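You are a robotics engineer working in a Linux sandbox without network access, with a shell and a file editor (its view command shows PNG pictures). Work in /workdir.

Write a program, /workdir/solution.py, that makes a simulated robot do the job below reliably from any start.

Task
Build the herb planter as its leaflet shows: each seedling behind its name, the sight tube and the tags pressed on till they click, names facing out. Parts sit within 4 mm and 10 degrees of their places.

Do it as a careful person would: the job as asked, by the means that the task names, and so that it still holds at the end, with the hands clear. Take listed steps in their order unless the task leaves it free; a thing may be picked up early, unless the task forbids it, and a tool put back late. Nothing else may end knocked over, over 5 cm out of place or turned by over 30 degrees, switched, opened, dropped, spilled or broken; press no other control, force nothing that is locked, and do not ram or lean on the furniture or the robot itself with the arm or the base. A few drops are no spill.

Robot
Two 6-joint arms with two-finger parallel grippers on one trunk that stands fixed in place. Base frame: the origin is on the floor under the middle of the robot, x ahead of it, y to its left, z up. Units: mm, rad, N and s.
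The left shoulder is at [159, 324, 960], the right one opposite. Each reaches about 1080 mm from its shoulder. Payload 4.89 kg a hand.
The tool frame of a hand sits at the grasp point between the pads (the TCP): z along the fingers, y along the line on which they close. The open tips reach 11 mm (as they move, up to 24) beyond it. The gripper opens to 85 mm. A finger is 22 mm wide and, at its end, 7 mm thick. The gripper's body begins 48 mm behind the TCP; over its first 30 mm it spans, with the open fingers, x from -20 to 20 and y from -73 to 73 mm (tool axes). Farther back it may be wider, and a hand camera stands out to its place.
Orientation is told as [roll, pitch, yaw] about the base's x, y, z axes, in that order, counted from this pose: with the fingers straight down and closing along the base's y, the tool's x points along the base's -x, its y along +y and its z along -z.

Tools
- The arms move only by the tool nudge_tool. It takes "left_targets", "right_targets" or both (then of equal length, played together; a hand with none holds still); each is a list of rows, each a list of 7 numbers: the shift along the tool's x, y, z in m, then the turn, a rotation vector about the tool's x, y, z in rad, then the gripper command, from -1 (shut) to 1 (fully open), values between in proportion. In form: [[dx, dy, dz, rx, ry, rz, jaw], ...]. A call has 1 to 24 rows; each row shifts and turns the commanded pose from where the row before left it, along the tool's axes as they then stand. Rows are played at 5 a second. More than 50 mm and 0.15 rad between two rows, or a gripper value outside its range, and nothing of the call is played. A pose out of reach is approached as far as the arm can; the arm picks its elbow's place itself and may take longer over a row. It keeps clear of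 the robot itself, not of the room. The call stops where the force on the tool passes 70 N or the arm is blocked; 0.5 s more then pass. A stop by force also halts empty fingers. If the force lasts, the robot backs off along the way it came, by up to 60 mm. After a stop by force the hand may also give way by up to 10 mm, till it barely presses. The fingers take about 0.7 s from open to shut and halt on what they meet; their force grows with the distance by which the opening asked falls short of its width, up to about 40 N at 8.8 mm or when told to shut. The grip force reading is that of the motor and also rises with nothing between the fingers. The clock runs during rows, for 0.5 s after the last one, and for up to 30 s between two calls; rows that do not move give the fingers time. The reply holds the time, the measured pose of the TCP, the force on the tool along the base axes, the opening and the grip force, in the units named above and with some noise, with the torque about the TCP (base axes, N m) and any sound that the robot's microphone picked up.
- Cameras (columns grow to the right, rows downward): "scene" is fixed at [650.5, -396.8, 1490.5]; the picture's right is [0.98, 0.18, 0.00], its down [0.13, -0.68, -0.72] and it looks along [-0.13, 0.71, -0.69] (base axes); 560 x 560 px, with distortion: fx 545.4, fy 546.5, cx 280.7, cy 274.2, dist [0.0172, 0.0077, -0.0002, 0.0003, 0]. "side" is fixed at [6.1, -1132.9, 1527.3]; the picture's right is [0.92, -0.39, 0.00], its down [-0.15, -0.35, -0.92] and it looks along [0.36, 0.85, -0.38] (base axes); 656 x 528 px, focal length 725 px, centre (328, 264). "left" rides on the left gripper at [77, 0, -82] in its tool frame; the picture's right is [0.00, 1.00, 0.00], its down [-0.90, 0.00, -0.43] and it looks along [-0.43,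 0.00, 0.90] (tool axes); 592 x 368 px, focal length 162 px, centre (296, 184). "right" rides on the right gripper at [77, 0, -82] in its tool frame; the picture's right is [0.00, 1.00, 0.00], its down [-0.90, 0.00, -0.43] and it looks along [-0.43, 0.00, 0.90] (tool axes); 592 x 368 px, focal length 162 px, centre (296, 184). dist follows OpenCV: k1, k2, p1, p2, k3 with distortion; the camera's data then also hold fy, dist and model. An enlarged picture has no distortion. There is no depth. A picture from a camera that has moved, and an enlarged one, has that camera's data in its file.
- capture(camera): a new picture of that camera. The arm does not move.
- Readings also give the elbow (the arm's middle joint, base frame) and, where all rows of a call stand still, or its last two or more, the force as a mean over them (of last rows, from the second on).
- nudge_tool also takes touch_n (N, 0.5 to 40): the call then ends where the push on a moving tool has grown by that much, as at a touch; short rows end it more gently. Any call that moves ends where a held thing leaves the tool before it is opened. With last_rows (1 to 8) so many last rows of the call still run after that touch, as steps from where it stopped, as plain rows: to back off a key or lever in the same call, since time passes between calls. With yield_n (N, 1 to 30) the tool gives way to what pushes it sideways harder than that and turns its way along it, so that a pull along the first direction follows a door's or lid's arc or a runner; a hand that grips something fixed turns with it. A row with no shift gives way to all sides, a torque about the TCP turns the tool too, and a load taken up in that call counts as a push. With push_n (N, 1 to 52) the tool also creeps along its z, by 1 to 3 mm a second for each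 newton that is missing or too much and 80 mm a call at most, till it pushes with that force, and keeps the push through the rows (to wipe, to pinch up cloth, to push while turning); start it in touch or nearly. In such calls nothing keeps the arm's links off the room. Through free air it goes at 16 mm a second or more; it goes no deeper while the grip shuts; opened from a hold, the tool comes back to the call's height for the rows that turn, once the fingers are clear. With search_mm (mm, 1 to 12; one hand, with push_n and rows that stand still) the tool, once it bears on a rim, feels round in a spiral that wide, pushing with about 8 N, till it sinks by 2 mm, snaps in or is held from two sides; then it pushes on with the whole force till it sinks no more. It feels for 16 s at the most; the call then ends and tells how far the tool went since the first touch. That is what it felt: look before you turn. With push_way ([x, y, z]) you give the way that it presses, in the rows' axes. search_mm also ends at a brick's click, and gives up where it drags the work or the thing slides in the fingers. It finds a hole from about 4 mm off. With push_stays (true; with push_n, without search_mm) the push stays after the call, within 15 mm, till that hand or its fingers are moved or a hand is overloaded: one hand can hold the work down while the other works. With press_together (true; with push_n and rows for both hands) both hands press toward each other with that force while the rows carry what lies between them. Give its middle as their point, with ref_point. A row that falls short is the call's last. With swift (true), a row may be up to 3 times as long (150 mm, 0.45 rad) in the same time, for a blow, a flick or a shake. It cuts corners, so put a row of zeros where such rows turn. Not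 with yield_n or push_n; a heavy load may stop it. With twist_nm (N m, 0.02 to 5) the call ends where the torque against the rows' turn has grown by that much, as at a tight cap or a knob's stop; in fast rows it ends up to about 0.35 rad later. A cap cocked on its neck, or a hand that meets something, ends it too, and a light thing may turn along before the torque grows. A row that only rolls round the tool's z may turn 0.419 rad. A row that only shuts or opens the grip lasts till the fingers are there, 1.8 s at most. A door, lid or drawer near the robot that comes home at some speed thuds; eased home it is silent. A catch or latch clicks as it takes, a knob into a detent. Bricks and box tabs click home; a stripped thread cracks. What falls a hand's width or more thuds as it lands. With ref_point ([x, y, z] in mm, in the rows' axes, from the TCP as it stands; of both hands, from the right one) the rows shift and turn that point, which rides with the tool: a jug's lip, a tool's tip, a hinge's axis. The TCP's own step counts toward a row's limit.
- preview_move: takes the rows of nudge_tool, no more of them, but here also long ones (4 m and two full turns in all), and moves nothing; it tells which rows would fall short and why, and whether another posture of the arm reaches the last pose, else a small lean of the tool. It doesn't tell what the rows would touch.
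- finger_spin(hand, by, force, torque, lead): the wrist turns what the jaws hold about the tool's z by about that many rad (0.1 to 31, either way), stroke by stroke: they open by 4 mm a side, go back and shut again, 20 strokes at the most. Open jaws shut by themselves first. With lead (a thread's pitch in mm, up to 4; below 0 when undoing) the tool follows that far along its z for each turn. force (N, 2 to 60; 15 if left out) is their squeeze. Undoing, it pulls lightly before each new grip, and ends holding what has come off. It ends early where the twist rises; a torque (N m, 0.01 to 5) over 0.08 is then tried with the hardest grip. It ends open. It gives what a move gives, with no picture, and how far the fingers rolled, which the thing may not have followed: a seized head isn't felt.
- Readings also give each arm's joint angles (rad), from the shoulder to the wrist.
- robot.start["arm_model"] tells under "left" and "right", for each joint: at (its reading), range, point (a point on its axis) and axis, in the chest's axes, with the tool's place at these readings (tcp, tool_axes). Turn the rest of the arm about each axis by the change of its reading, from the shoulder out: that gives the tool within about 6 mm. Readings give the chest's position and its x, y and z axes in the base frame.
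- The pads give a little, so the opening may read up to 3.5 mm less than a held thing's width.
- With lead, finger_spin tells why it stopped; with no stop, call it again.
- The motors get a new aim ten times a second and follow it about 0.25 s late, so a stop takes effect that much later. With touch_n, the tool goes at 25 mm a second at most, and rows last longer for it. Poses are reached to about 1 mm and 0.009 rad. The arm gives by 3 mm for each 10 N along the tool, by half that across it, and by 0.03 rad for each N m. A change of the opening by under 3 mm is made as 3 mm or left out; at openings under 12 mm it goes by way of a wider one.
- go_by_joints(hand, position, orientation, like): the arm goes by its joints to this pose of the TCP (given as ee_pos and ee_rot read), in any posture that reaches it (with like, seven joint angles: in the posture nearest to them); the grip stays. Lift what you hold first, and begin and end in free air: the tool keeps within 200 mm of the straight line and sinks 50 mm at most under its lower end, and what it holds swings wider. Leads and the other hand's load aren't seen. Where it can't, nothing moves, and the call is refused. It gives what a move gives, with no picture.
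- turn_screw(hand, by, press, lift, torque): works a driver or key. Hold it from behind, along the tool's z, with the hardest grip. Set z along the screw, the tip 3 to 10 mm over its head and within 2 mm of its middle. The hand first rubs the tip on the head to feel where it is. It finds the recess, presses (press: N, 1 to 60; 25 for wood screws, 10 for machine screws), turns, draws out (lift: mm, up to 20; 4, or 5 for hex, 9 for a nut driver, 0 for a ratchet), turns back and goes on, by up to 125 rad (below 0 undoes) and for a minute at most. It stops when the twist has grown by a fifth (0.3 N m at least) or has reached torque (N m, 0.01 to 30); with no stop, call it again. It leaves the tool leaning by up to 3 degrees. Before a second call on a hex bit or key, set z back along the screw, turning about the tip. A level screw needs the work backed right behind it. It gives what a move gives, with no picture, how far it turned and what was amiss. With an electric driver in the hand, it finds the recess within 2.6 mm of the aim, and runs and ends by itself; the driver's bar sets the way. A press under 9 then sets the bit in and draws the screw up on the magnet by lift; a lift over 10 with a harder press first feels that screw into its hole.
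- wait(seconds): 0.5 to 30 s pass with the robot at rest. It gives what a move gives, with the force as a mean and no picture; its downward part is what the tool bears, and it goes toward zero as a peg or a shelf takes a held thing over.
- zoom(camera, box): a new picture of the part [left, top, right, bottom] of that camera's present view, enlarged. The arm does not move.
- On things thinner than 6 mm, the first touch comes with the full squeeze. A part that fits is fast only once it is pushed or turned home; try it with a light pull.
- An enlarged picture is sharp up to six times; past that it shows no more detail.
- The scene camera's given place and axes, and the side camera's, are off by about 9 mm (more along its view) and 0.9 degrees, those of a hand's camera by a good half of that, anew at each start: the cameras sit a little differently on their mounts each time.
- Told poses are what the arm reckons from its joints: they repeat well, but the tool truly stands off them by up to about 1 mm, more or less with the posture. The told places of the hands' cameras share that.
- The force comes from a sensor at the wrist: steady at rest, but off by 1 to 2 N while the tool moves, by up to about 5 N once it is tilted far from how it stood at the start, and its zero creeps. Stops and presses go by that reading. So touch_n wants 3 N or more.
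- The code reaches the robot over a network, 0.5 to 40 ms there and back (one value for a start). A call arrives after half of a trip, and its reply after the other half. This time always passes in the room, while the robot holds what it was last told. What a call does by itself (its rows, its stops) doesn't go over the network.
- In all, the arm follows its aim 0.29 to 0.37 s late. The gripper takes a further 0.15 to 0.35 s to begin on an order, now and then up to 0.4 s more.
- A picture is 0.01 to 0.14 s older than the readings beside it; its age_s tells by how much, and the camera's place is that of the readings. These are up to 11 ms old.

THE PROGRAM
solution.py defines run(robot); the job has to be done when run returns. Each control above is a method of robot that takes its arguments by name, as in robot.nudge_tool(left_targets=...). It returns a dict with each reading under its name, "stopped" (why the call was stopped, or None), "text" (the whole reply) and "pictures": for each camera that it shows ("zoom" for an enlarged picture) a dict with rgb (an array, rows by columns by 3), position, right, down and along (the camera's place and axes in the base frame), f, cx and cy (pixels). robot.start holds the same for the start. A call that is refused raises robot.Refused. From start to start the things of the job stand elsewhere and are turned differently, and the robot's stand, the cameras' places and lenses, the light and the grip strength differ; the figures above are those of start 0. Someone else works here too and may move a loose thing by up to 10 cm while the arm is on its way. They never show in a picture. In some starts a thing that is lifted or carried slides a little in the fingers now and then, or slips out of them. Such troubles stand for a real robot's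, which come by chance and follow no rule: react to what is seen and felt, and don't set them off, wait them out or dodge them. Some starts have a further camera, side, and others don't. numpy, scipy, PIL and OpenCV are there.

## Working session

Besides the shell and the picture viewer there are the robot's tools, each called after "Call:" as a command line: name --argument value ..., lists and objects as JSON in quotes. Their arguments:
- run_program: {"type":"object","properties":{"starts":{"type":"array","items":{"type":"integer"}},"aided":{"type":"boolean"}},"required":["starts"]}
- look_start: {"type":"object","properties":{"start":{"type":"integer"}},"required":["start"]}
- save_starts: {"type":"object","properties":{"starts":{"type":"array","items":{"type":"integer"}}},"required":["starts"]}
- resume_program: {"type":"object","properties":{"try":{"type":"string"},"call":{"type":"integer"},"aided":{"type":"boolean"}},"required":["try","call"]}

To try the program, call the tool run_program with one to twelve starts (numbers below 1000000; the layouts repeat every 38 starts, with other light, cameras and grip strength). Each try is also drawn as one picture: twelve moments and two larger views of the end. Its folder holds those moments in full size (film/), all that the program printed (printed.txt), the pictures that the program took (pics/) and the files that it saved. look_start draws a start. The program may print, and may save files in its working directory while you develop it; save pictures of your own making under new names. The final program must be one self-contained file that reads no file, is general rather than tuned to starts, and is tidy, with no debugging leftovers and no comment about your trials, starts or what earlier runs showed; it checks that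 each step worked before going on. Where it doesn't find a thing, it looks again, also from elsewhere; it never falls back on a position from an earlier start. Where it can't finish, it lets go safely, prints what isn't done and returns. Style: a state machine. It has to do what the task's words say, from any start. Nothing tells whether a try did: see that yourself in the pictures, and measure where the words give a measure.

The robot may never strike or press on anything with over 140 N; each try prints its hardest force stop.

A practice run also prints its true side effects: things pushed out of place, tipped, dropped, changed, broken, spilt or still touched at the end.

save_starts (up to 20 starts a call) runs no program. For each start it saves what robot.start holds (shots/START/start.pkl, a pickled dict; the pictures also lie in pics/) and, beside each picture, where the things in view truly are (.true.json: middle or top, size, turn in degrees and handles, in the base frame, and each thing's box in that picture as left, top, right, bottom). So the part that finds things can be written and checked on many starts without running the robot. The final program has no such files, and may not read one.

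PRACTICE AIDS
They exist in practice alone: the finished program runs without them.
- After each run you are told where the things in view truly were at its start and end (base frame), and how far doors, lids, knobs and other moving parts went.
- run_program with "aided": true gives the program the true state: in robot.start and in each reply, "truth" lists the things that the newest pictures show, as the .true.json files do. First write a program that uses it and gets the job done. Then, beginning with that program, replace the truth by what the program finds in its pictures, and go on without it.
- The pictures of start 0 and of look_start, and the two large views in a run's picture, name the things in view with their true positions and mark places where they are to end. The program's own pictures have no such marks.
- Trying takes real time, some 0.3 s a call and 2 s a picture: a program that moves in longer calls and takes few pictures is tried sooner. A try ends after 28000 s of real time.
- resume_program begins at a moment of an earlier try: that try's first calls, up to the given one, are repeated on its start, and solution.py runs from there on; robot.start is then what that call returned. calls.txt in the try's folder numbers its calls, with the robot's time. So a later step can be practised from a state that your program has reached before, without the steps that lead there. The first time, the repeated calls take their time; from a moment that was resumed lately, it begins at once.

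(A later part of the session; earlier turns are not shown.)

```bash
cd /workdir && cat src/g_job.py
```

```text
# ------------------------------------------------------------------- the job

TABLE_HEIGHT = 740.0
PARKED = shift(350, -450, 1150) @ TOOL_DOWN
OVERVIEWS = [shift(480, 300, 1150), shift(560, 220, 1200), shift(420, 160, 1220)]
WIDE_BOX = [127, 0, 465, 210]       # the part of the hand's picture that lies clear of the fingers
SWEEP = [   # from the table's front and left edges: x, y and height; then the hand's yaw and tilt
    (185, 200, 250, 0, 0), (185, 410, 250, 0, 0), (185, 620, 250, 0, 0), (330, 640, 230, 0, -0.45),
    (385, 620, 250, 0, 0), (385, 410, 250, 0, 0), (385, 200, 250, 0, 0), (300, 170, 200, 0.35, -0.6)]
WICK_TRIES = np.array([(0, 0), (1.1, 0), (-1.1, 0), (0, 1.1), (0, -1.1)])     # along the pads and across them
MOST_SETBACKS, MOST_MOVES = 7, 24   # for one step


class Setback(Exception):
    """A step didn't go as it should."""


class Job:
    """The state machine. Each state is a method that returns the next one."""

    def __init__(self, robot):
        self.robot, self.arm, self.camera = robot, Arm(robot), Camera()
        self.room = self.planner = self.trough = None
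        self.parts = []         # every part whose place is known
        self.seated = {}        # the part in the planter for each step done
        self.move = None        # the move under way
        self.held = None        # the pose of its part in the tool's frame
        self.view = None        # a picture that the next state needs
        self.doubtful = []      # parts that were only half made out
        self.mistakes = []      # and those that turned out not to be there
        self.setbacks = self.moves = 0

    def run(self):
        state = self.park
        while state:
            try:
                state = state()
            except Exception as reason:     # a setback, a refused call or anything else: the way on is the same
                self.report(f"setback in {state.__name__}: {reason}")
                self.setbacks += 1
                state = None if state == self.finish else self.recover

    def report(self, text):
        print(f"{self.arm.reading['time']:.0f} s: {text}")

    # --- what is known

    @property
    def todo(self):
        return [step for step in STEPS if step not in self.seated]

    @property
    def step(self):
        return self.todo[0]

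    @property
    def planter(self):
        return [self.trough, *self.seated.values()]

    @property
    def loose(self):
        return [part for part in self.parts if part not in self.planter]

    @property
    def strays(self):
        """The loose parts that lie in or on the planter."""
        return [part for part in self.loose if self.trough.distance(np.array([[*part.middle[:2], self.room.level + 4]])) < 0]

    @property
    def wanted(self):
        """The loose parts that would do for the next step."""
        return [part for part in self.strays or self.loose if part.kind == self.step.kind]

    @property
    def missing(self):
        return {kind: count - sum(part.kind == kind for part in self.parts) for kind, count in KIT.items()}

    def others(self, part):
        return [other for other in self.parts if other is not part]

    def lose(self, part, reason):
        self.parts.remove(part)
        raise Setback(f"the {part.kind} {reason}")

    def planter_moved(self, change):
        for part in self.planter:
            part.pose = change @ part.pose

    def sight_planter(self, views, guide):
        """Measures one of the planter's parts again and moves the rest along; tells whether it was seen.

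        Its double edges can fit in more than one place, so it is taken to have moved only if that fits much better."""
        still, moved, others = Part(guide.kind, guide.pose), Part(guide.kind, guide.pose), self.others(guide)
        refine(views, still, others, (1.3, 1.0, 0.8))
        still.score = evidence(views, still, others)
        track(views, moved, others, 8, 4)
        found = still if still.score > moved.score - 0.12 else moved
        if found.score > 0.4:
            self.planter_moved(found.pose @ inverse(guide.pose))
        return found.score > 0.4

    # --- looking and moving

    def picture(self, box=None):
        self.arm.rest()
        if box is None:
            return View(self.robot.capture(camera="left")["pictures"]["left"], self.camera, self.arm.width)
        return View(self.robot.zoom(camera="left", box=box)["pictures"]["zoom"], self.camera, self.arm.width)

    def close_up(self, points, margin):
        """An enlarged picture of some points and so many mm round them."""
        local = apply(inverse(self.arm.tool() @ CAMERA_IN_TOOL @ self.camera.mount), np.atleast_2d(points))
        scale = CAMERA_FOCUS / np.maximum(local[:, 2:], 20)
        pixels = local[:, :2] * scale + CAMERA_SIZE / 2
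        low, high = (np.clip(edge, 0, CAMERA_SIZE) for edge in
                     ((pixels - margin * scale).min(0), (pixels + margin * scale).max(0)))
        half = CAMERA_SIZE / 2 * np.clip(((high - low) / CAMERA_SIZE).max(), 0.18, 0.95)
        middle = np.clip((low + high) / 2, half, CAMERA_SIZE - half)
        return self.picture([int(round(value)) for value in (*(middle - half), *(middle + half))])

    def looks_at(self, target, margin, headings, part=None, **options):
        """Enlarged pictures of a point and so many mm round it, one for each row of headings that has a good one."""
        for yaws in headings:
            self.planner.roll = self.arm.joints[5]
            pose = self.planner.viewpoint(target, yaws, part, **options)
            if pose is not None:
                self.travel(pose, FULL_OPENING)
                yield self.close_up(target, margin)

    def looks_round(self, target, margin, part=None, **options):
        """Pictures of a point from four sides, across the trough and along it."""
        sides = heading(self.trough.pose[:3, 0]) + np.array([1, 0, -1, 2])[:, None] * np.pi / 2
        return self.looks_at(target, margin, sides + (0, 0.45, -0.45), part, **options)

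    def view_from(self, x, y, height, yaw=0.0, tilt=0.0):
        """A picture from a place over the table, or from as near it as the arm can safely get."""
        spots = np.linspace((x, y), (self.room.front + 200, self.room.left - 380), 20)
        poses = np.array([shift(*spot, self.room.level + height) @ spin(z=yaw) @ TOOL_DOWN @ spin(y=tilt) for spot in spots])
        self.travel(poses[np.argmax(self.planner.clearance(poses, FULL_OPENING) > 12)], FULL_OPENING)
        return self.picture(WIDE_BOX)

    def sweep(self, turn=0.0):
        """Pictures that cover the kit's part of the table."""
        return [self.view_from(self.room.front + x, self.room.left - y, height, yaw if tilt else turn, tilt)
                for x, y, height, yaw, tilt in SWEEP]

    def travel(self, goal, opening=None):
        """Goes to a tool pose along a clear way, the last of it down gently; empty fingers may change their opening."""
        arm, part = self.arm, None if self.held is None else self.move.part
        if opening is not None:
            if self.planner.clearance(arm.tool()[None], opening)[0] < 3:
                self.rise_clear()
            arm.opening = opening
        for _ in range(6):
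            poses = self.planner.route(arm.tool(), goal, arm.width if part else arm.opening, part, self.held)
            if poses is None:
                raise Setback("no clear way")
            while len(poses) > 1 and np.allclose(poses[-2][:2], goal[:2], atol=0.005):
                poses.pop()
            stopped = arm.play(poses)
            if stopped and not arm.slipped:
                arm.retrace(poses)
            if not stopped and abs(poses[-1][2, 3] - goal[2, 3]) > 1:
                stopped = arm.line(goal, 25, touch_n=10)
            if not stopped:
                return arm.settle(goal)
            if not (part and arm.slipped):
                break
            self.check_hold()
        raise Setback(stopped)

    def lower(self, goal, force, step=4.0):
        """Goes straight to a pose unless it touches something; tells whether it did."""
        return self.arm.line(goal, step, touch_n=force) is not None

    def rise(self, height, step=15.0):
        self.arm.line(shift(z=height) @ self.arm.tool(), step)

    def rise_clear(self):
        self.rise(max(0, self.room.level + 185 - self.arm.tool()[2, 3]))

    # --- states: getting to know the place

    def park(self):
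        if self.arm.line(PARKED, 45, "right"):
            raise Setback("the right arm can't get out of the way")
        return self.find_table

    def find_table(self):
        for pose in OVERVIEWS:
            self.arm.line(pose @ TOOL_DOWN, 45)
            self.view = self.picture()
            self.room = find_table(self.view, TABLE_HEIGHT)
            if self.room:
                self.planner = Planner(self.room, self.parts)
                return self.survey
        raise Setback("the table isn't in sight")

    def survey(self):
        views = self.sweep(0.25 * (self.setbacks % 3 - 1) if self.setbacks else 0.0)
        trough, deck = (find_board(views, self.room, kind) for kind in ("trough", "deck"))
        if not (trough and deck):
            raise Setback("the trough or the deck isn't in sight")
        x, y = (trough.middle + deck.middle)[:2] / 2
        y = min(y, self.room.left - 290)
        around = [self.view_from(x, y, 175, yaw) for yaw in (2.2, 0.75, -0.75, -2.2)]
        around.append(self.view_from(x - 20, y, 190, 0, -0.5))
        level, share = calibrate(around + views, self.camera, [trough, deck], self.room.level)
        room = find_table(self.view, level)
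        if share < 0.45 or not room or not find_leaflet([self.view, *views], room):
            raise Setback("the pictures don't agree")
        room.leaflet_home = room.leaflet
        self.room = self.planner.room = room
        self.trough = trough
        self.parts[:] = filter(None, [trough, find_board(views, room, "deck")])
        return self.take_stock(views)

    def search(self):
        """Looks the table over again for the parts that aren't where they were."""
        self.room.width = 760 if self.setbacks > 2 else 700
        views = self.sweep((0.6, 0.0, -0.6)[self.setbacks % 3])
        self.find_planter(views)
        self.parts[:] = self.planter + [part for part in self.loose if track(views, part, self.parts, 4, 4)]
        return self.take_stock(views)

    def take_stock(self, views):
        if self.missing["deck"]:
            self.parts += filter(None, [find_board(views, self.room, "deck", (0, 20, 40, 60))])
        found = find_parts(views, self.room, self.missing, self.parts, self.mistakes)
        self.doubtful = [part for part in found if part.score < SURE]
        self.parts += [part for part in found if part not in self.doubtful]
        return self.search_closely if any(self.missing.values()) else self.choose

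    def search_closely(self):
        """Looks from all round at the doubtful parts, where the last one was lost, and at the planter."""
        for part in self.doubtful:
            if self.missing[part.kind] and self.look_for([part], part.middle) and part not in self.parts:
                self.mistakes.append(part)
        if isinstance(self.move, Move):
            kind = self.move.part.kind
            seats = [Part(kind, self.trough.pose @ step.seat) for step in self.todo if family(step.kind) == family(kind)]
            for place in [self.move.part.middle] + [apply(self.trough.pose, (x, -15, 0)) for x in (-65, 65)]:
                self.look_for([seat for seat in seats if np.hypot(*(seat.middle - place)[:2]) < 70], place)
        if self.todo and not (self.wanted or self.strays):
            raise Setback(f"no {self.step.kind} in sight")
        return self.choose

    def look_for(self, guesses, place):
        """Looks near a place for the missing parts: as they are guessed to lie, then in any way; tells whether it could."""
        place = np.array([*place[:2], self.room.level + 40])
        kinds = [kind for kind, count in self.missing.items() if count and kind != "deck"]
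        views = list(self.looks_round(place, 90, distances=(125, 160))) if kinds else []
        for kind in kinds if len(views) > 1 else ():
            part = first(guess for guess in guesses if guess.kind == kind and examine(views, guess, self.parts)) \
                or find_fallen(views, self.room, kind, place, self.parts, self.mistakes)
            if part and self.room.holds(part.middle)[0]:
                self.parts.append(part)
                if kind in HERBS and part not in guesses:
                    name_seedlings(views, [part], [herb for herb in HERBS if herb == kind or self.missing[herb]])
        return len(views) > 1

    def find_planter(self, views):
        if not self.sight_planter(views, self.trough):
            turns = [turn_about(self.trough, self.trough.pose, 0, 0, 0, rad(a)) for a in range(-30, 31, 3)]
            self.planter_moved(search(views, self.trough.shape, turns, grid(120, 5), 5.0)[1] @ inverse(self.trough.pose))
            if not self.sight_planter(views, self.trough):
                raise Setback("the planter isn't in sight")

    # --- states: what to do next

    def choose(self):
        self.moves += 1
        self.planner.roll = self.arm.joints[5]
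        if self.moves > MOST_MOVES:
            return self.finish
        if not self.todo:
            self.move = self.planner.shove(0)
            return self.slide_leaflet if self.move else self.finish
        if not (self.wanted or self.strays):
            return self.search
        seat = self.trough.pose @ self.step.seat
        for part in self.wanted:    # one that slipped may have fallen into its seat
            if not self.step.clicks and part.pose[2, 2] > 0.995 and np.abs(part.pose - seat)[:3, 3].max() < 2 \
                    and (part.shape.round or part.pose[:3, 0] @ seat[:3, 0] > 0.999):
                return self.done(part, self.step)
        if self.step.kind in TAGS and any(tag.upright and not tag.read for tag in self.wanted):
            return self.read_tag
        parts = self.wanted or self.strays
        goal = (self.step, seat) if self.wanted else (None, None)
        move = self.planner.next_move(parts, self.loose, *goal)
        if move is None:
            self.mistakes += parts
            self.parts[:] = [part for part in self.parts if part not in parts]
            raise Setback(f"no way to take the {parts[0].kind}")
        self.move = move
        return self.slide_leaflet if isinstance(move, Shove) else self.approach

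    def read_tag(self):
        """Looks on which face a standing tag bears its name, and turns its frame to suit."""
        tag = self.wanted[0]
        yaws = heading(tag.pose[:3, 1]) + np.array([0, np.pi, 0.5, -0.5, np.pi + 0.5, np.pi - 0.5])
        view = first(self.looks_at(tag.middle, 45, [yaws], tag))
        if view is None:
            raise Setback(f"no place to read the {tag.kind} from")
        there = track([view], tag, self.parts)
        if not (there or hidden(view, tag, self.parts)):
            self.lose(tag, "isn't where it was")
        face, share = lettering(view, tag, self.parts)
        if not there or share is None:
            self.planner.shunned.append(view.tool)
            return self.choose
        if (share > 0.12) != (face < 0):
            tag.pose = tag.pose @ spin(z=np.pi)
        tag.read = True
        return self.choose

    def slide_leaflet(self):
        """Pushes the leaflet's stand along by its edge, out of the hand's way or back again."""
        arm, shove, room = self.arm, self.move, self.room
        self.travel(shove.start @ shift(z=-HOVER), 0.0)
        if self.lower(shove.start, 5, 10):
            self.planner.shunned.append(shove.start)
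        else:
            self.lower(shove.end, 15, 10)
            arm.line(shift(*-12 * np.sign(shove.way) * room.leaflet[:3, 1]) @ arm.tool(), 10)
            room.leaflet = room.leaflet @ shift(y=shove.way)
        arm.line(arm.tool() @ shift(z=-HOVER), 20)
        x, y = room.leaflet[:2, 3]
        if not find_leaflet([self.view_from(x - 110, y + side, 230, 0, -0.3) for side in (60, -60)], room):
            raise Setback("the leaflet isn't in sight")
        return self.choose

    # --- states: one move

    def approach(self):
        """Hovers over the part and makes sure that it lies as planned."""
        part = self.move.part
        self.travel(shift(z=HOVER) @ part.pose @ self.move.grasp, self.move.opening)
        before = part.outline
        self.view = self.close_up(before, 22)
        if not (track([self.view], part, self.parts) or hidden(self.view, part, self.parts)):
            self.planner.shunned.append(part.pose @ self.move.grasp)
            self.lose(part, "isn't where it was")
        return self.choose if np.abs(part.outline - before).max() > 4 else self.grasp

    def grasp(self):
        arm, move, part = self.arm, self.move, self.move.part
        self.planner.shunned.append(part.pose @ move.grasp)
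        if self.lower(shift(z=3) @ part.pose @ move.grasp, 5, 8):
            raise Setback("the fingers met something on their way down")
        view = self.close_up(part.outline, 10)
        if track([view], Part(part.kind, part.pose), self.others(part), 3, 4):
            refine([self.view, view], part, self.parts, (1.3, 1.0, 0.8))
        elif not hidden(view, part, self.parts):
            raise Setback(f"the {part.kind} isn't between the fingers")
        move.origin = part.pose
        arm.settle(part.pose @ move.grasp)
        soft = GRIPS["wick"].width if move.rough else move.width
        arm.grip(soft - 3.2 if part.kind == "wick" else 0.0)      # felt must keep its hole open
        if not move.fits(arm.width):
            raise Setback(f"the fingers closed to {arm.width:.0f} mm")
        held = inverse(arm.tool()) @ part.pose
        self.held = shift(y=apply(inverse(move.grasp) - held, part.shape.middle)[1]) @ held     # the pads centre it
        self.rise(HOVER)
        self.check_hold()
        self.planner.shunned.pop()
        return self.carry

    def feel_hold(self):
        self.move.part.pose = self.arm.tool() @ self.held
        if not self.move.fits(self.arm.width):
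            raise Setback(f"the {self.move.part.kind} slipped")

    def check_hold(self):
        """Makes sure that the part is in the fingers, and looks how it sits there."""
        part = self.move.part
        view = self.close_up(apply(self.arm.tool() @ self.held, part.shape.solid), 12)
        self.feel_hold()
        held = self.held if self.move.rough else in_hand(view, part, self.held, self.parts)
        if held is not None:
            self.held, part.pose = held, self.arm.tool() @ held
        elif not hidden(view, part, self.parts):
            raise Setback(f"the {part.kind} isn't seen in the fingers")

    def tool_for(self, goal):
        """The tool's pose that puts the held part at a goal."""
        if self.move.part.shape.round and goal[2, 2] > 0.9:
            goal = goal @ spin(z=heading(self.move.grasp[:3, 1]) - heading(self.held[1, :3]))
        return goal @ inverse(self.held)

    def carry(self):
        """Brings the part over its goal: at first over the planter's rim, and the deck to one side, to hide less."""
        move = self.move
        height = 28 + self.step.lead * move.final
        if move.final and not move.aims:
            height = max(height, self.room.level + RIM + 12 - move.goal[2, 3])
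        hover = shift(z=height) @ self.tool_for(move.goal)
        if move.final and move.part.kind == "deck":
            across = self.trough.pose[:3, 1]
            hover = shift(*-110 * np.sign(across[0]) * across) @ hover
        self.travel(hover)
        self.check_hold()
        if self.planner.room_to_land(self.tool_for(move.goal)[None], move.part, move.width, move.width)[0] < -2.5:
            raise Setback(f"the {move.part.kind} has turned too far in the fingers")
        return self.aim if move.final else self.set_down

    def let_go(self):
        """Opens the fingers as far as there is room, and lifts them off."""
        move, tool = self.move, self.arm.tool()[None]
        openings = [min(move.width + spare, FULL_OPENING) for spare in (24, 14, 9)]
        roomy = [opening for opening in openings if self.planner.room_to_land(tool, move.part, opening, opening)[0] > 1.5]
        self.arm.grip(roomy[0] if roomy else move.width + 6)
        self.held = None
        self.rise(HOVER)

    def put_down(self, pose):
        """Lowers the held part from just over a pose until it bears, and lets go."""
        goal = self.tool_for(pose)
        self.arm.line(shift(z=20) @ goal, 10)
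        self.lower(shift(z=-15) @ goal, 3, 3)
        self.let_go()
        self.move.part.pose = pose

    def set_down(self):
        part = self.move.part
        self.put_down(self.move.goal)
        if self.move.rough:
            self.parts.remove(part)
            return self.search
        view = self.close_up(part.outline, 25)
        if not (track([view], part, self.parts) or hidden(view, part, self.parts)):
            self.lose(part, "didn't stay where it was put")
        return self.choose

    def aim(self):
        """Measures the part that takes this one, from close above it."""
        move, step = self.move, self.step
        guide = self.seated.get(step.guide, self.trough)
        before = guide.pose
        view = self.close_up(*((guide.outline, 8) if step.kind == "deck" else (apply(self.trough.pose, step.entry), 60)))
        if not self.sight_planter([view], guide):
            self.planner.shunned.append(self.tool_for(move.goal))
            raise Setback("the planter isn't seen where it was")
        move.goal = guide.pose @ inverse(before) @ move.goal
        move.aims += 1
        return self.carry if move.aims == 1 and step.entry[2] + 28 < RIM else self.insert

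    @property
    def proud(self):
        """How far the held part's foot stands over its seat."""
        return (self.arm.tool() @ self.held)[2, 3] - self.move.goal[2, 3]

    def press(self, force, **options):
        """Presses straight down; tells whether a click was heard."""
        tool = self.arm.tool()
        self.arm.play([tool] * 4, push_n=force, push_way=(-UP @ tool[:3, :3]).tolist(), **options)
        return self.arm.clicked

    def insert(self):
        """Lowers the part into its seat. If it sticks, a hard part is pressed and then feels for the way in;
        a wick, which would tip, is tried again a little to one side."""
        arm, move, step = self.arm, self.move, self.step
        goal = self.tool_for(move.goal)
        if step.kind == "wick":
            goal = shift(*WICK_TRIES[move.misses] @ np.array([np.cross(goal[:3, 1], UP), goal[:3, 1]])) @ goal
        if step.kind == "deck":
            arm.line(shift(z=step.lead + 28) @ goal, 20)
        arm.line(shift(z=step.lead + 4) @ goal, 10)
        arm.settle(shift(z=step.lead + 4) @ goal)
        self.feel_hold()
        self.lower(shift(z=-5) @ goal, 4, 2.5)
        clicked = arm.clicked
        self.feel_hold()
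        if step.kind == "wick" and step.catch < self.proud < step.lead - 0.6:   # the peg's tip is in, but the felt binds
            arm.grip(move.width)
            self.lower(goal, 4, 2.5)
        if self.proud > step.catch and step.kind != "wick":
            clicked = self.press(12 if step.clicks else 9)
        if self.proud > step.catch and step.kind != "wick":
            clicked = self.press(30 if step.clicks else 10, search_mm=3)
            if self.proud < step.catch:
                dragged = shift(*(arm.tool() - goal)[:2, 3])
                self.planter_moved(dragged)
                move.goal = dragged @ move.goal
        if step.clicks and not clicked and self.proud < step.catch:
            clicked = self.press(34)
        if self.proud < step.catch and (clicked or not step.clicks):
            return self.release
        self.rise(step.lead + 28 - self.proud, 8)
        move.misses += 1
        if move.misses < (len(WICK_TRIES) if step.kind == "wick" else 3):
            return self.carry
        self.planner.shunned.append(goal)
        raise Setback(f"the {step.kind} doesn't go home")

    def sits(self, view, step):
        """Whether a picture shows a step's part in its seat."""
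        part, guide = self.seated[step], self.seated.get(step.guide, self.trough)
        if part.kind in HERBS:
            return self.sight_planter([view], guide) and plug_shows(view, part, self.parts)

        def fits():
            found, others = Part(part.kind, part.pose), self.others(part)
            there = track([view], found, others, 3, 3, 3)
            if part.kind == "deck":     # one end may ride on the trough's rim
                refine([view], found, others, (2.5, 1.5, 1.2, 1.0, 0.8), 3, 0.03)
            return there and np.abs(found.outline - part.outline).max() < 3.5

        return fits() or self.sight_planter([view], guide) and fits()

    def release(self):
        """Lets go. Unless the part has clicked home, looks whether it sits: from there, and if need be from all round."""
        part, step = self.move.part, self.step
        self.let_go()
        part.pose = self.move.goal

        def views():
            yield self.close_up(apply(part.pose, np.vstack([piece.vertices for piece in part.shape.pieces])), 30)
            yield from self.looks_round(part.middle, part.shape.extent + 35, part)

        self.seated[step] = part
        if not (step.clicks or any(self.sits(view, step) for view in views())):
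            del self.seated[step]
            self.lose(part, "isn't seen in its place")
        return self.done(part, step)

    def done(self, part, step):
        self.seated[step] = part
        self.report(f"the {part.kind} is in place")
        self.setbacks = self.moves = 0
        self.planner.shunned.clear()
        return self.choose

    # --- states: setbacks and the end

    def recover(self):
        holding = self.held is not None
        if holding and self.arm.width > 3:
            return self.put_back if self.setbacks <= MOST_SETBACKS + 2 else self.finish
        if holding:
            self.held = None
            self.parts.remove(self.move.part)
        elif isinstance(self.move, Move) and self.arm.opening < self.move.width:
            self.arm.grip(self.move.opening)
        if self.setbacks > MOST_SETBACKS:
            return self.finish
        if self.trough is None:
            return self.survey if self.room else self.find_table
        self.rise_clear()
        return self.search

    def put_back(self):
        pose = self.planner.put_away(self.move, self.held)
        pose = self.move.origin if pose is None else pose
        self.travel(shift(z=45) @ self.tool_for(pose))
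        self.put_down(pose)
        return self.recover

    def finish(self):
        """Puts down whatever is still in the fingers, takes the hand clear and tells how things stand."""
        self.report("not done: " + ", ".join(step.kind for step in self.todo) if self.todo else "the planter is built")
        if self.held is not None:
            self.lower(shift(z=self.room.level - self.arm.tool()[2, 3]) @ self.arm.tool(), 3, 10)
            self.let_go()
        if self.room:
            self.rise_clear()
            self.travel(OVERVIEWS[0] @ TOOL_DOWN, FULL_OPENING)


def run(robot):
    Job(robot).run()
```

```bash
cd /workdir && grep -n "green" runs/027_start49/log.txt | head -20; wc runs/027_start49/log.txt; cat dev.py
```

```text
160:  plan #696 green tag [469. 142.] stage tilt 0>0 open 71 merit 7.8 cpu 0.2
161:     p121 track green tag 0.95 moved [ 0.2 -0.3  0. ] err [0.1 0.5 1. ] a1.0
162:     p122 track green tag 0.90 moved [ 0.1  0.5 -0. ] err [0.2 1.  1. ] a1.0
165:** 1013 s setback in carry: the green tag has turned too far in the fingers
168:  plan #778 green tag [469. 141.] stage tilt 0>0 open 71 merit 7.6 cpu 0.2
169:     p133 track green tag 0.95 moved [0.5 0.  0. ] err [0.3 0.3 1. ] a1.1
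170:     p134 track green tag 0.89 moved [-0.2  0.1 -0. ] err [0.2 0.4 1. ] a1.1
173:** 1129 s setback in carry: the green tag has turned too far in the fingers
176:  plan #860 green tag [468. 140.] stage tilt 0>0 open 71 merit 7.6 cpu 0.2
177:     p145 track green tag 0.94 moved [0.5 0.1 0. ] err [-0.1 -0.   1. ] a1.2
178:     p146 track green tag 0.88 moved [-0.1 -0.  -0. ] err [-0.2 -0.1  1. ] a1.1
182:     p149 track green tag 0.94 moved [-0.9  0.5  0. ] err [-0.8  0.5  1. ] a1.0
183:  plan #890 green tag [469. 187.] stage tilt 58>50 open 71 merit 5.7 cpu 0.2
184:     p150 track green tag 0.98 moved [ 0.6 -0.1  0. ] err [-0.2  0.4  1. ] a1.0
185:     p151 track green tag 0.99 moved [ 0.7 -0.2  0. ] err [0.5 0.2 1. ] a1.0
188:     hidden? green tag False
189:** 1288 s setback in carry: the green tag isn't seen in the fingers
192:  plan #971 green tag [468. 186.] stage tilt 58>50 open 71 merit 5.6 cpu 0.2
193:     p162 track green tag 0.99 moved [0.6 0.1 0. ] err [0.2 0.4 1. ] a1.1
194:     p163 track green tag 0.98 moved [ 0.2 -0.   0. ] err [0.4 0.4 1. ] a1.1
  236  3335 16885 runs/027_start49/log.txt
import pickle, time, traceback
LOG=None
def angle_between(a,b): return float(np.arccos(np.clip(np.dot(a,b),-1,1)))
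def P(*a): print(*a,file=LOG,flush=True)
class Spy:
    """records everything that the robot returns"""
    def __init__(s,robot): s.r=robot;s.start=robot.start;s.Refused=robot.Refused;s.truth=[];s.n=0;s.pics=0;s.job=None;s.meta=[]
    def __getattr__(s,name):
        f=getattr(s.r,name)
        def call(**kw):
            r=f(**kw);s.n+=1
            if name in('capture','zoom'):
                s.truth=r.get('truth') or [];p=list(r['pictures'].values())[-1] if name=='capture' else r['pictures']['zoom'];j=s.job
                cv2.imwrite('p%03d.png'%s.pics,p['rgb'][...,::-1])
                s.meta.append(dict(pic={k:v for k,v in p.items() if k!='rgb'},width=j.arm.width,truth=s.truth,call=s.n,state=j.now,mount=j.camera.mount,white=j.camera.white,
                    parts=[(q.kind,q.pose) for q in j.parts],held=j.held,tool=j.arm.tool(),room=j.room and (j.room.front,j.room.left,j.room.level,j.room.leaflet),
                    part=j.parts.index(j.move.part) if isinstance(j.move,Move) and j.move.part in j.parts else None,seated={STEPS.index(k):j.parts.index(q) for k,q in j.seated.items()}))
                s.pics+=1
            elif name=='nudge_tool':
                ex=[l for l in r['text'].split('\n') if l.startswith(('heard','the left','the right'))]
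                if r['stopped'] or ex or 'push_n' in kw:
                    st=(r['stopped'] or '').replace('the force on the tool changed by as much as was asked','TOUCH').split(': ',1)[-1].split('; the comm')[0]
                    j=s.job;z=''
                    if j.held is not None and j.move.goal is not None:
                        T=shift(*r['left_ee_pos']);T[:3,:3]=Rotation.from_euler('xyz',r['left_ee_rot']).as_matrix()
                        z='off %s'%((T@TOOL_DOWN@j.held)[:3,3]-j.move.goal[:3,3]).round(1)
                    P('     #%d'%s.n,{k:v for k,v in kw.items() if k in('touch_n','push_n','search_mm')},st,ex,z,'F',r['left_contact_force'],'w',r['left_opening'])
            return r
        return call
def err(spy,part):
    c=[true_part(t) for t in spy.truth if kind_of(t['name'])==part.kind]
    if not c: return ''
    q=min(c,key=lambda q:np.linalg.norm(q.middle-part.middle));s='err %s'%(part.middle-q.middle).round(1)
    if not part.shape.round or not part.upright: s+=' a%.1f'%np.degrees(angle_between(part.pose[:3,0 if part.upright else 2],q.pose[:3,0 if part.upright else 2]))
    return s
_track,_in_hand,_lettering=track,in_hand,lettering
def track(views,part,others,*a,**k):
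    b=part.middle;ok=_track(views,part,others,*a,**k)
    if (len(views)==1 or not ok) and SPY.job.now!='inspect': P('     p%d track'%(SPY.pics-1),part.kind,'%.2f'%part.score,'moved',(part.middle-b).round(1),err(SPY,part))
    return ok
def in_hand(view,part,held,others):
    h=_in_hand(view,part,held,others)
    if h is None: P('     p%d in_hand NONE %.2f'%(SPY.pics-1,part.score),err(SPY,Part(part.kind,view.tool@held)))
    else: P('     p%d in_hand %.2f d'%(SPY.pics-1,part.score),(apply(h,part.shape.middle)-apply(held,part.shape.middle)).round(1),np.degrees(rotation_vector(h@inverse(held))).round(1),'y%.1f w%.1f'%(apply(h,part.shape.middle)[1],view.opening),err(SPY,Part(part.kind,view.tool@h)))
    return h
def lettering(view,tag,o):
    r=_lettering(view,tag,o);P('     lettering',r);return r
class DevJob(Job):
    now='start'
    def report(s,text):
        P('** %.0f s'%s.arm.reading['time'],text)
        import sys
        e=sys.exc_info()[1]
        if e is not None and not isinstance(e,Setback): P(traceback.format_exc())
_next=Planner.next_move
def _nm(s,*a):
    t=time.process_time();m=_next(s,*a);t='cpu %.1f'%(time.process_time()-t)
    if isinstance(m,Move):
        G=m.part.pose@m.grasp;D=m.goal@m.grasp
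        P('  plan #%d'%SPY.n,m.part.kind,m.part.middle[:2].round(),'final' if m.final else 'ROUGH' if m.rough else 'stage','tilt %.0f>%.0f open %.0f merit %.1f'%(np.degrees(np.arccos(min(1,-G[2,2]))),np.degrees(np.arccos(min(1,-D[2,2]))),m.opening,m.merit),t)
    elif m: P('  plan #%d shove %.0f'%(SPY.n,m.way),t)
    return m
Planner.next_move=_nm
_hidden=hidden
def hidden(view,part,others):
    h=_hidden(view,part,others)
    if SPY.job.now!='inspect': P('     hidden?',part.kind,h)
    return h
def _wrap(name):
    f=getattr(Job,name)
    def g(s,*a):
        s.now=name;r=f(s,*a)
        if name=='survey':
            P('  room',s.room.front,s.room.left,'%.1f'%s.room.level,s.room.leaflet[:2,3].round(1),'%.1f'%np.degrees(heading(s.room.leaflet[:3,0])),'mount',s.camera.mount[:3,3].round(1),(100*rotation_vector(s.camera.mount)).round(2),'missing',[k for k,v in s.missing.items() if v])
        if name=='slide_leaflet': P('  leaflet at',(inverse(s.room.leaflet_home)@s.room.leaflet)[:2,3].round(1),'%.1f'%np.degrees(heading(s.room.leaflet[:3,0])),'way %.0f'%s.move.way)
        if name=='inspect' and hasattr(s,'inspected'): P('  inspect',' '.join(k[:4]+':'+''.join('+' if a else 'h' if h else '-' for a,h in v) for k,v in s.inspected))
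        if name=='insert' and r==s.carry: P('** miss',s.step.kind)
        return r
    g.__name__=name;setattr(DevJob,name,g)
SNAP={}
def _choose(s):
    SNAP[SPY.n]=dict(parts=[(q.kind,q.pose) for q in s.parts],room=(s.room.front,s.room.left,s.room.level,s.room.leaflet),mount=s.camera.mount,white=s.camera.white,
        seated={STEPS.index(k):s.parts.index(q) for k,q in s.seated.items()},opening=s.arm.opening,home=s.room.leaflet_home)
    return Job.choose(s)
_choose.__name__='choose';DevJob.choose=_choose
def _park(s):
    import os
    if s.arm.reading['time']<1: return Job.park(s)
    d,n=open('/workdir/resume.txt').read().split();m=pickle.load(open('/workdir/runs/%s/snap.pkl'%d,'rb'))[int(n)];SPY.n=int(n)
    s.room=Room(*m['room'][:3]);s.room.leaflet=m['room'][3];s.room.leaflet_home=m.get('home',s.room.leaflet);s.parts[:]=[Part(*p) for p in m['parts']];s.trough=s.parts[0];s.planner=Planner(s.room,s.parts)
    s.camera.mount,s.camera.white,s.arm.opening=m['mount'],m['white'],m['opening'];s.seated={STEPS[k]:s.parts[i] for k,i in m['seated'].items()}
    return s.choose
_park.__name__='park';DevJob.park=_park
_plug=plug_shows
def plug_shows(view,p,others):
    ok=_plug(view,p,others);SPY.job.now=='inspect' or P('     plug %.2f'%p.score,foliage([view],p).round(2),err(SPY,p));return ok
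for _n in 'survey search approach grasp carry aim insert set_down release recover finish read_tag slide_leaflet put_back take_stock search_closely'.split(): _wrap(_n)
_ff=find_fallen
def find_fallen(views,room,kind,place,others,mi):
    t=time.process_time();p=_ff(views,room,kind,place,others,mi)
    P('  fallen? p%d..%d'%(SPY.pics-len(views),SPY.pics-1),kind,place[:2].round(),p and '%.2f at %s tilt %.0f %s'%(p.score,p.middle.round(),np.degrees(np.arccos(p.pose[2,2])),err(SPY,p)),'cpu %.0f'%(time.process_time()-t));return p
_fp=find_parts
_ex=examine
def examine(views,p,others):
    ok=_ex(views,p,others);P('  examine p%d'%(SPY.pics-1),p.kind,ok,'%.2f'%p.score,p.middle.round(),err(SPY,p));return ok
def find_parts(views,room,wanted,fixed,mi):
    r=_fp(views,room,wanted,fixed,mi);n=sum(wanted.values())
    P('  sweep',[k for k,v in wanted.items() if v] if n<6 else '%d of %d'%(len(r),n),[(p.kind,round(float(p.score),2),p.middle.round().tolist()) for p in r if n<6 or p.score<SURE])
    return r
def run(robot):
    global LOG,SPY
    LOG=open('log.txt','w');SPY=Spy(robot);job=SPY.job=DevJob(SPY);t0=time.time()
    try: job.run()
    except Exception: P(traceback.format_exc());print('CRASH')
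    pickle.dump(SNAP,open('snap.pkl','wb'));pickle.dump(SPY.meta,open('meta.pkl','wb'))
    print('done',len(job.seated),'real %.0f cpu %.0f'%(time.time()-t0,time.process_time()))
```

```bash
cd /workdir && sed -n 140,236p runs/027_start49/log.txt
```

```text
  plan #618 purple tag [574. 187.] stage tilt 58>50 open 71 merit 5.6 cpu 0.2
     p108 track purple tag 0.98 moved [ 0.8 -0.7  0. ] err [ 0.3 -0.4  1. ] a1.0
     p109 track purple tag 0.97 moved [ 0.3 -0.1  0. ] err [ 0.6 -0.4  1. ] a1.0
     p110 in_hand 0.99 d [ 0.2  0.2 -0.1] [-0. -0.  0.] y0.2 w50.0 err [ 0.5  0.6 -0.1] a0.1
     p111 in_hand 1.00 d [-0.  0. -0.] [-0. -0.  0.] y0.2 w50.0 err [-0.4  0.7  0.4] a1.3
     #644 {'touch_n': 3} TOUCH [] off [0.8 0.2 0.4] F [0.0, -1.1, 0.0] w 50.0
     p112 track purple tag 1.00 moved [0.7 0.8 0. ] err [-0.3  0.8  0.9] a0.3
     p113 track purple tag 0.99 moved [-0.1 -0.2 -0. ] err [-0.4  0.5  0.9] a0.3
     lettering (np.float64(1.0), 0.0)
  plan #654 purple tag [531. 503.] final tilt 16>16 open 71 merit 3.9 cpu 0.2
     p114 track purple tag 0.99 moved [ 0.  0. -0.] err [-0.3  0.6  0.9] a0.3
     p115 track purple tag 0.93 moved [ 0.5 -0.4 -0. ] err [0.1 0.2 0.9] a0.3
     p116 in_hand 0.84 d [-0.2  0.3 -0.6] [-0. -0.  0.] y0.3 w50.0 err [-0.6 -0.1  0.3] a0.3
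     p117 in_hand 1.00 d [0.1 0.1 0. ] [-0.   0.1  0. ] y0.4 w50.0 err [-0.3  0.8  0.5] a0.5
     p118 track trough 0.96 moved [-1.2 -1.2 -0. ] err [0.2 0.  0.9] a0.3
     p119 in_hand 1.00 d [ 0. -0. -0.] [-0.   0.1  0. ] y0.4 w50.0 err [0.3 0.2 0.9] a0.1
     p120 track trough 0.96 moved [ 0.   0.2 -0. ] err [0.2 0.2 0.9] a0.3
     #693 {'touch_n': 4} TOUCH [] off [-0.2  0.3  1.7] F [0.6, 0.3, 1.3] w 50.0
     #694 {'push_n': 34}  ['heard: snap'] off [ 0.8  0.2 -3.4] F [-0.3, -2.6, 25.1] w 50.0
** 978 s the purple tag is in place
  plan #696 green tag [469. 142.] stage tilt 0>0 open 71 merit 7.8 cpu 0.2
     p121 track green tag 0.95 moved [ 0.2 -0.3  0. ] err [0.1 0.5 1. ] a1.0
     p122 track green tag 0.90 moved [ 0.1  0.5 -0. ] err [0.2 1.  1. ] a1.0
     p123 in_hand 0.97 d [ 0.   0.2 -0.4] [0.  0.4 0. ] y0.2 w50.0 err [ 0.7 -0.1  0.3] a0.6
     p124 in_hand 0.70 d [-0.   0.1  0.1] [-0.   0.2  0. ] y0.2 w50.0 err [0.1 0.6 0.4] a0.6
** 1013 s setback in carry: the green tag has turned too far in the fingers
     #727 {'touch_n': 3} TOUCH [] off [ 11.1 -29.5   0.3] F [0.6, -0.3, 1.5] w 50.0
  sweep [] []
  plan #778 green tag [469. 141.] stage tilt 0>0 open 71 merit 7.6 cpu 0.2
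     p133 track green tag 0.95 moved [0.5 0.  0. ] err [0.3 0.3 1. ] a1.1
     p134 track green tag 0.89 moved [-0.2  0.1 -0. ] err [0.2 0.4 1. ] a1.1
     p135 in_hand 0.97 d [ 0.   0.5 -0.8] [ 0. -0. -0.] y0.5 w50.0 err [0.8 0.4 0.8] a1.1
     p136 in_hand 0.82 d [-0. -0. -0.] [ 0.  0. -0.] y0.5 w50.0 err [-0.1  0.6  1. ] a1.0
** 1129 s setback in carry: the green tag has turned too far in the fingers
     #809 {'touch_n': 3} TOUCH [] off [ 11.4 -30.8   0.9] F [0.3, 0.1, 0.9] w 50.0
  sweep [] []
  plan #860 green tag [468. 140.] stage tilt 0>0 open 71 merit 7.6 cpu 0.2
     p145 track green tag 0.94 moved [0.5 0.1 0. ] err [-0.1 -0.   1. ] a1.2
     p146 track green tag 0.88 moved [-0.1 -0.  -0. ] err [-0.2 -0.1  1. ] a1.1
     p147 in_hand 0.99 d [0.  0.1 0.4] [-0.   0.5  0. ] y0.1 w50.0 err [-0.2  0.3 -0.1] a1.2
     p148 in_hand 0.69 d [-0.  0. -0.] [ 0.   0.3 -0. ] y0.1 w50.0 err [-0.2  0.1  0.4] a0.5
     #886 {'touch_n': 3} TOUCH [] off [ 0.1  0.3 -0.2] F [0.7, 0.2, 1.6] w 50.0
     p149 track green tag 0.94 moved [-0.9  0.5  0. ] err [-0.8  0.5  1. ] a1.0
  plan #890 green tag [469. 187.] stage tilt 58>50 open 71 merit 5.7 cpu 0.2
     p150 track green tag 0.98 moved [ 0.6 -0.1  0. ] err [-0.2  0.4  1. ] a1.0
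     p151 track green tag 0.99 moved [ 0.7 -0.2  0. ] err [0.5 0.2 1. ] a1.0
     p152 in_hand 1.00 d [-0.3  0.2 -0.8] [-0.  -0.1 -0. ] y0.2 w50.0 err [-0.2  0.5  0.9] a1.1
     p153 in_hand NONE 0.50 err [-0.2  0.1  0.9] a0.3
     hidden? green tag False
** 1288 s setback in carry: the green tag isn't seen in the fingers
     #920 {'touch_n': 3} TOUCH [] off [-76.5 -15.5  13.8] F [0.7, -0.3, 1.5] w 50.0
  sweep [] []
  plan #971 green tag [468. 186.] stage tilt 58>50 open 71 merit 5.6 cpu 0.2
     p162 track green tag 0.99 moved [0.6 0.1 0. ] err [0.2 0.4 1. ] a1.1
     p163 track green tag 0.98 moved [ 0.2 -0.   0. ] err [0.4 0.4 1. ] a1.1
     p164 in_hand 1.00 d [ 0.3  0.2 -0.2] [-0.  0.  0.] y0.2 w50.0 err [0.4 0.8 0. ] a1.1
     p165 in_hand NONE 0.42 err [0.2 0.1 0.6] a2.9
     hidden? green tag False
** 1410 s setback in carry: the green tag isn't seen in the fingers
     #1002 {'touch_n': 3} TOUCH [] off [-77.4 -15.6  13.3] F [0.9, -0.4, 1.6] w 50.0
  sweep [] []
  plan #1053 green tag [468. 186.] stage tilt 58>50 open 71 merit 5.6 cpu 0.2
     p174 track green tag 0.99 moved [ 0.5 -0.2  0. ] err [0.  0.8 1. ] a1.2
     p175 track green tag 1.00 moved [ 0.5 -0.1  0. ] err [0.5 0.7 1. ] a1.0
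     p176 in_hand 1.00 d [-0.1  0.2 -0.9] [-0.  -0.1  0. ] y0.2 w50.0 err [0.1 0.5 0.8] a1.2
     p177 in_hand NONE 0.46 err [-0.5 -0.6  0.6] a1.0
     hidden? green tag False
** 1531 s setback in carry: the green tag isn't seen in the fingers
     #1084 {'touch_n': 3} TOUCH [] off [-76.9 -16.4  13.9] F [0.6, -1.1, 1.6] w 50.0
  sweep [] []
  plan #1135 green tag [468. 186.] stage tilt 58>50 open 71 merit 5.6 cpu 0.2
     p186 track green tag 0.99 moved [ 0.4 -0.5  0. ] err [0.4 0.6 1. ] a1.1
     p187 track green tag 1.00 moved [ 0.4 -0.1  0. ] err [0.8 0.5 1. ] a1.2
     p188 in_hand 1.00 d [-0.1  0.1  0.1] [ 0. -0. -0.] y0.1 w50.0 err [ 0.2  0.3 -0.1] a0.7
     p189 in_hand NONE 0.45 err [ 0.  -0.2 -0.4] a1.0
     hidden? green tag False
** 1654 s setback in carry: the green tag isn't seen in the fingers
     #1166 {'touch_n': 3} TOUCH [] off [-77.4 -16.4  13.3] F [1.3, -0.7, 1.6] w 50.0
  sweep [] []
  plan #1217 green tag [468. 186.] stage tilt 58>50 open 71 merit 5.6 cpu 0.3
     p198 track green tag 0.99 moved [ 0.2 -0.   0. ] err [-0.4  0.2  1. ] a1.1
     p199 track green tag 1.00 moved [0.7 0.  0. ] err [0.3 0.2 1. ] a1.0
     p200 in_hand 1.00 d [-0.5  0.1  0.3] [ 0.  0. -0.] y0.1 w50.0 err [-0.1  0.7 -0.7] a1.0
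     p201 in_hand NONE 0.41 err [-0.2  0.1 -0.1] a0.4
     hidden? green tag False
** 1776 s setback in carry: the green tag isn't seen in the fingers
     #1248 {'touch_n': 3} TOUCH [] off [-77.2 -16.1  13.6] F [0.8, -0.4, -0.4] w 50.0
  sweep [] []
  plan #1299 green tag [468. 186.] stage tilt 58>50 open 71 merit 5.6 cpu 0.3
     p210 track green tag 0.99 moved [ 0.4 -0.1  0. ] err [-0.1  0.2  1. ] a1.1
     p211 track green tag 0.97 moved [ 0.4 -0.   0. ] err [0.3 0.2 1. ] a1.2
     p212 in_hand 1.00 d [-0.4  0.1  0.2] [ 0.  0. -0.] y0.1 w50.0 err [-0.6  0.4 -0.2] a1.0
     p213 in_hand NONE 0.47 err [0.6 0.6 1.2] a0.5
     hidden? green tag False
** 1898 s setback in carry: the green tag isn't seen in the fingers
     #1330 {'touch_n': 3} TOUCH [] off [-77.4 -16.4  12.6] F [0.7, -0.6, 1.8] w 50.0
** 1917 s not done: green tag, yellow tag
```

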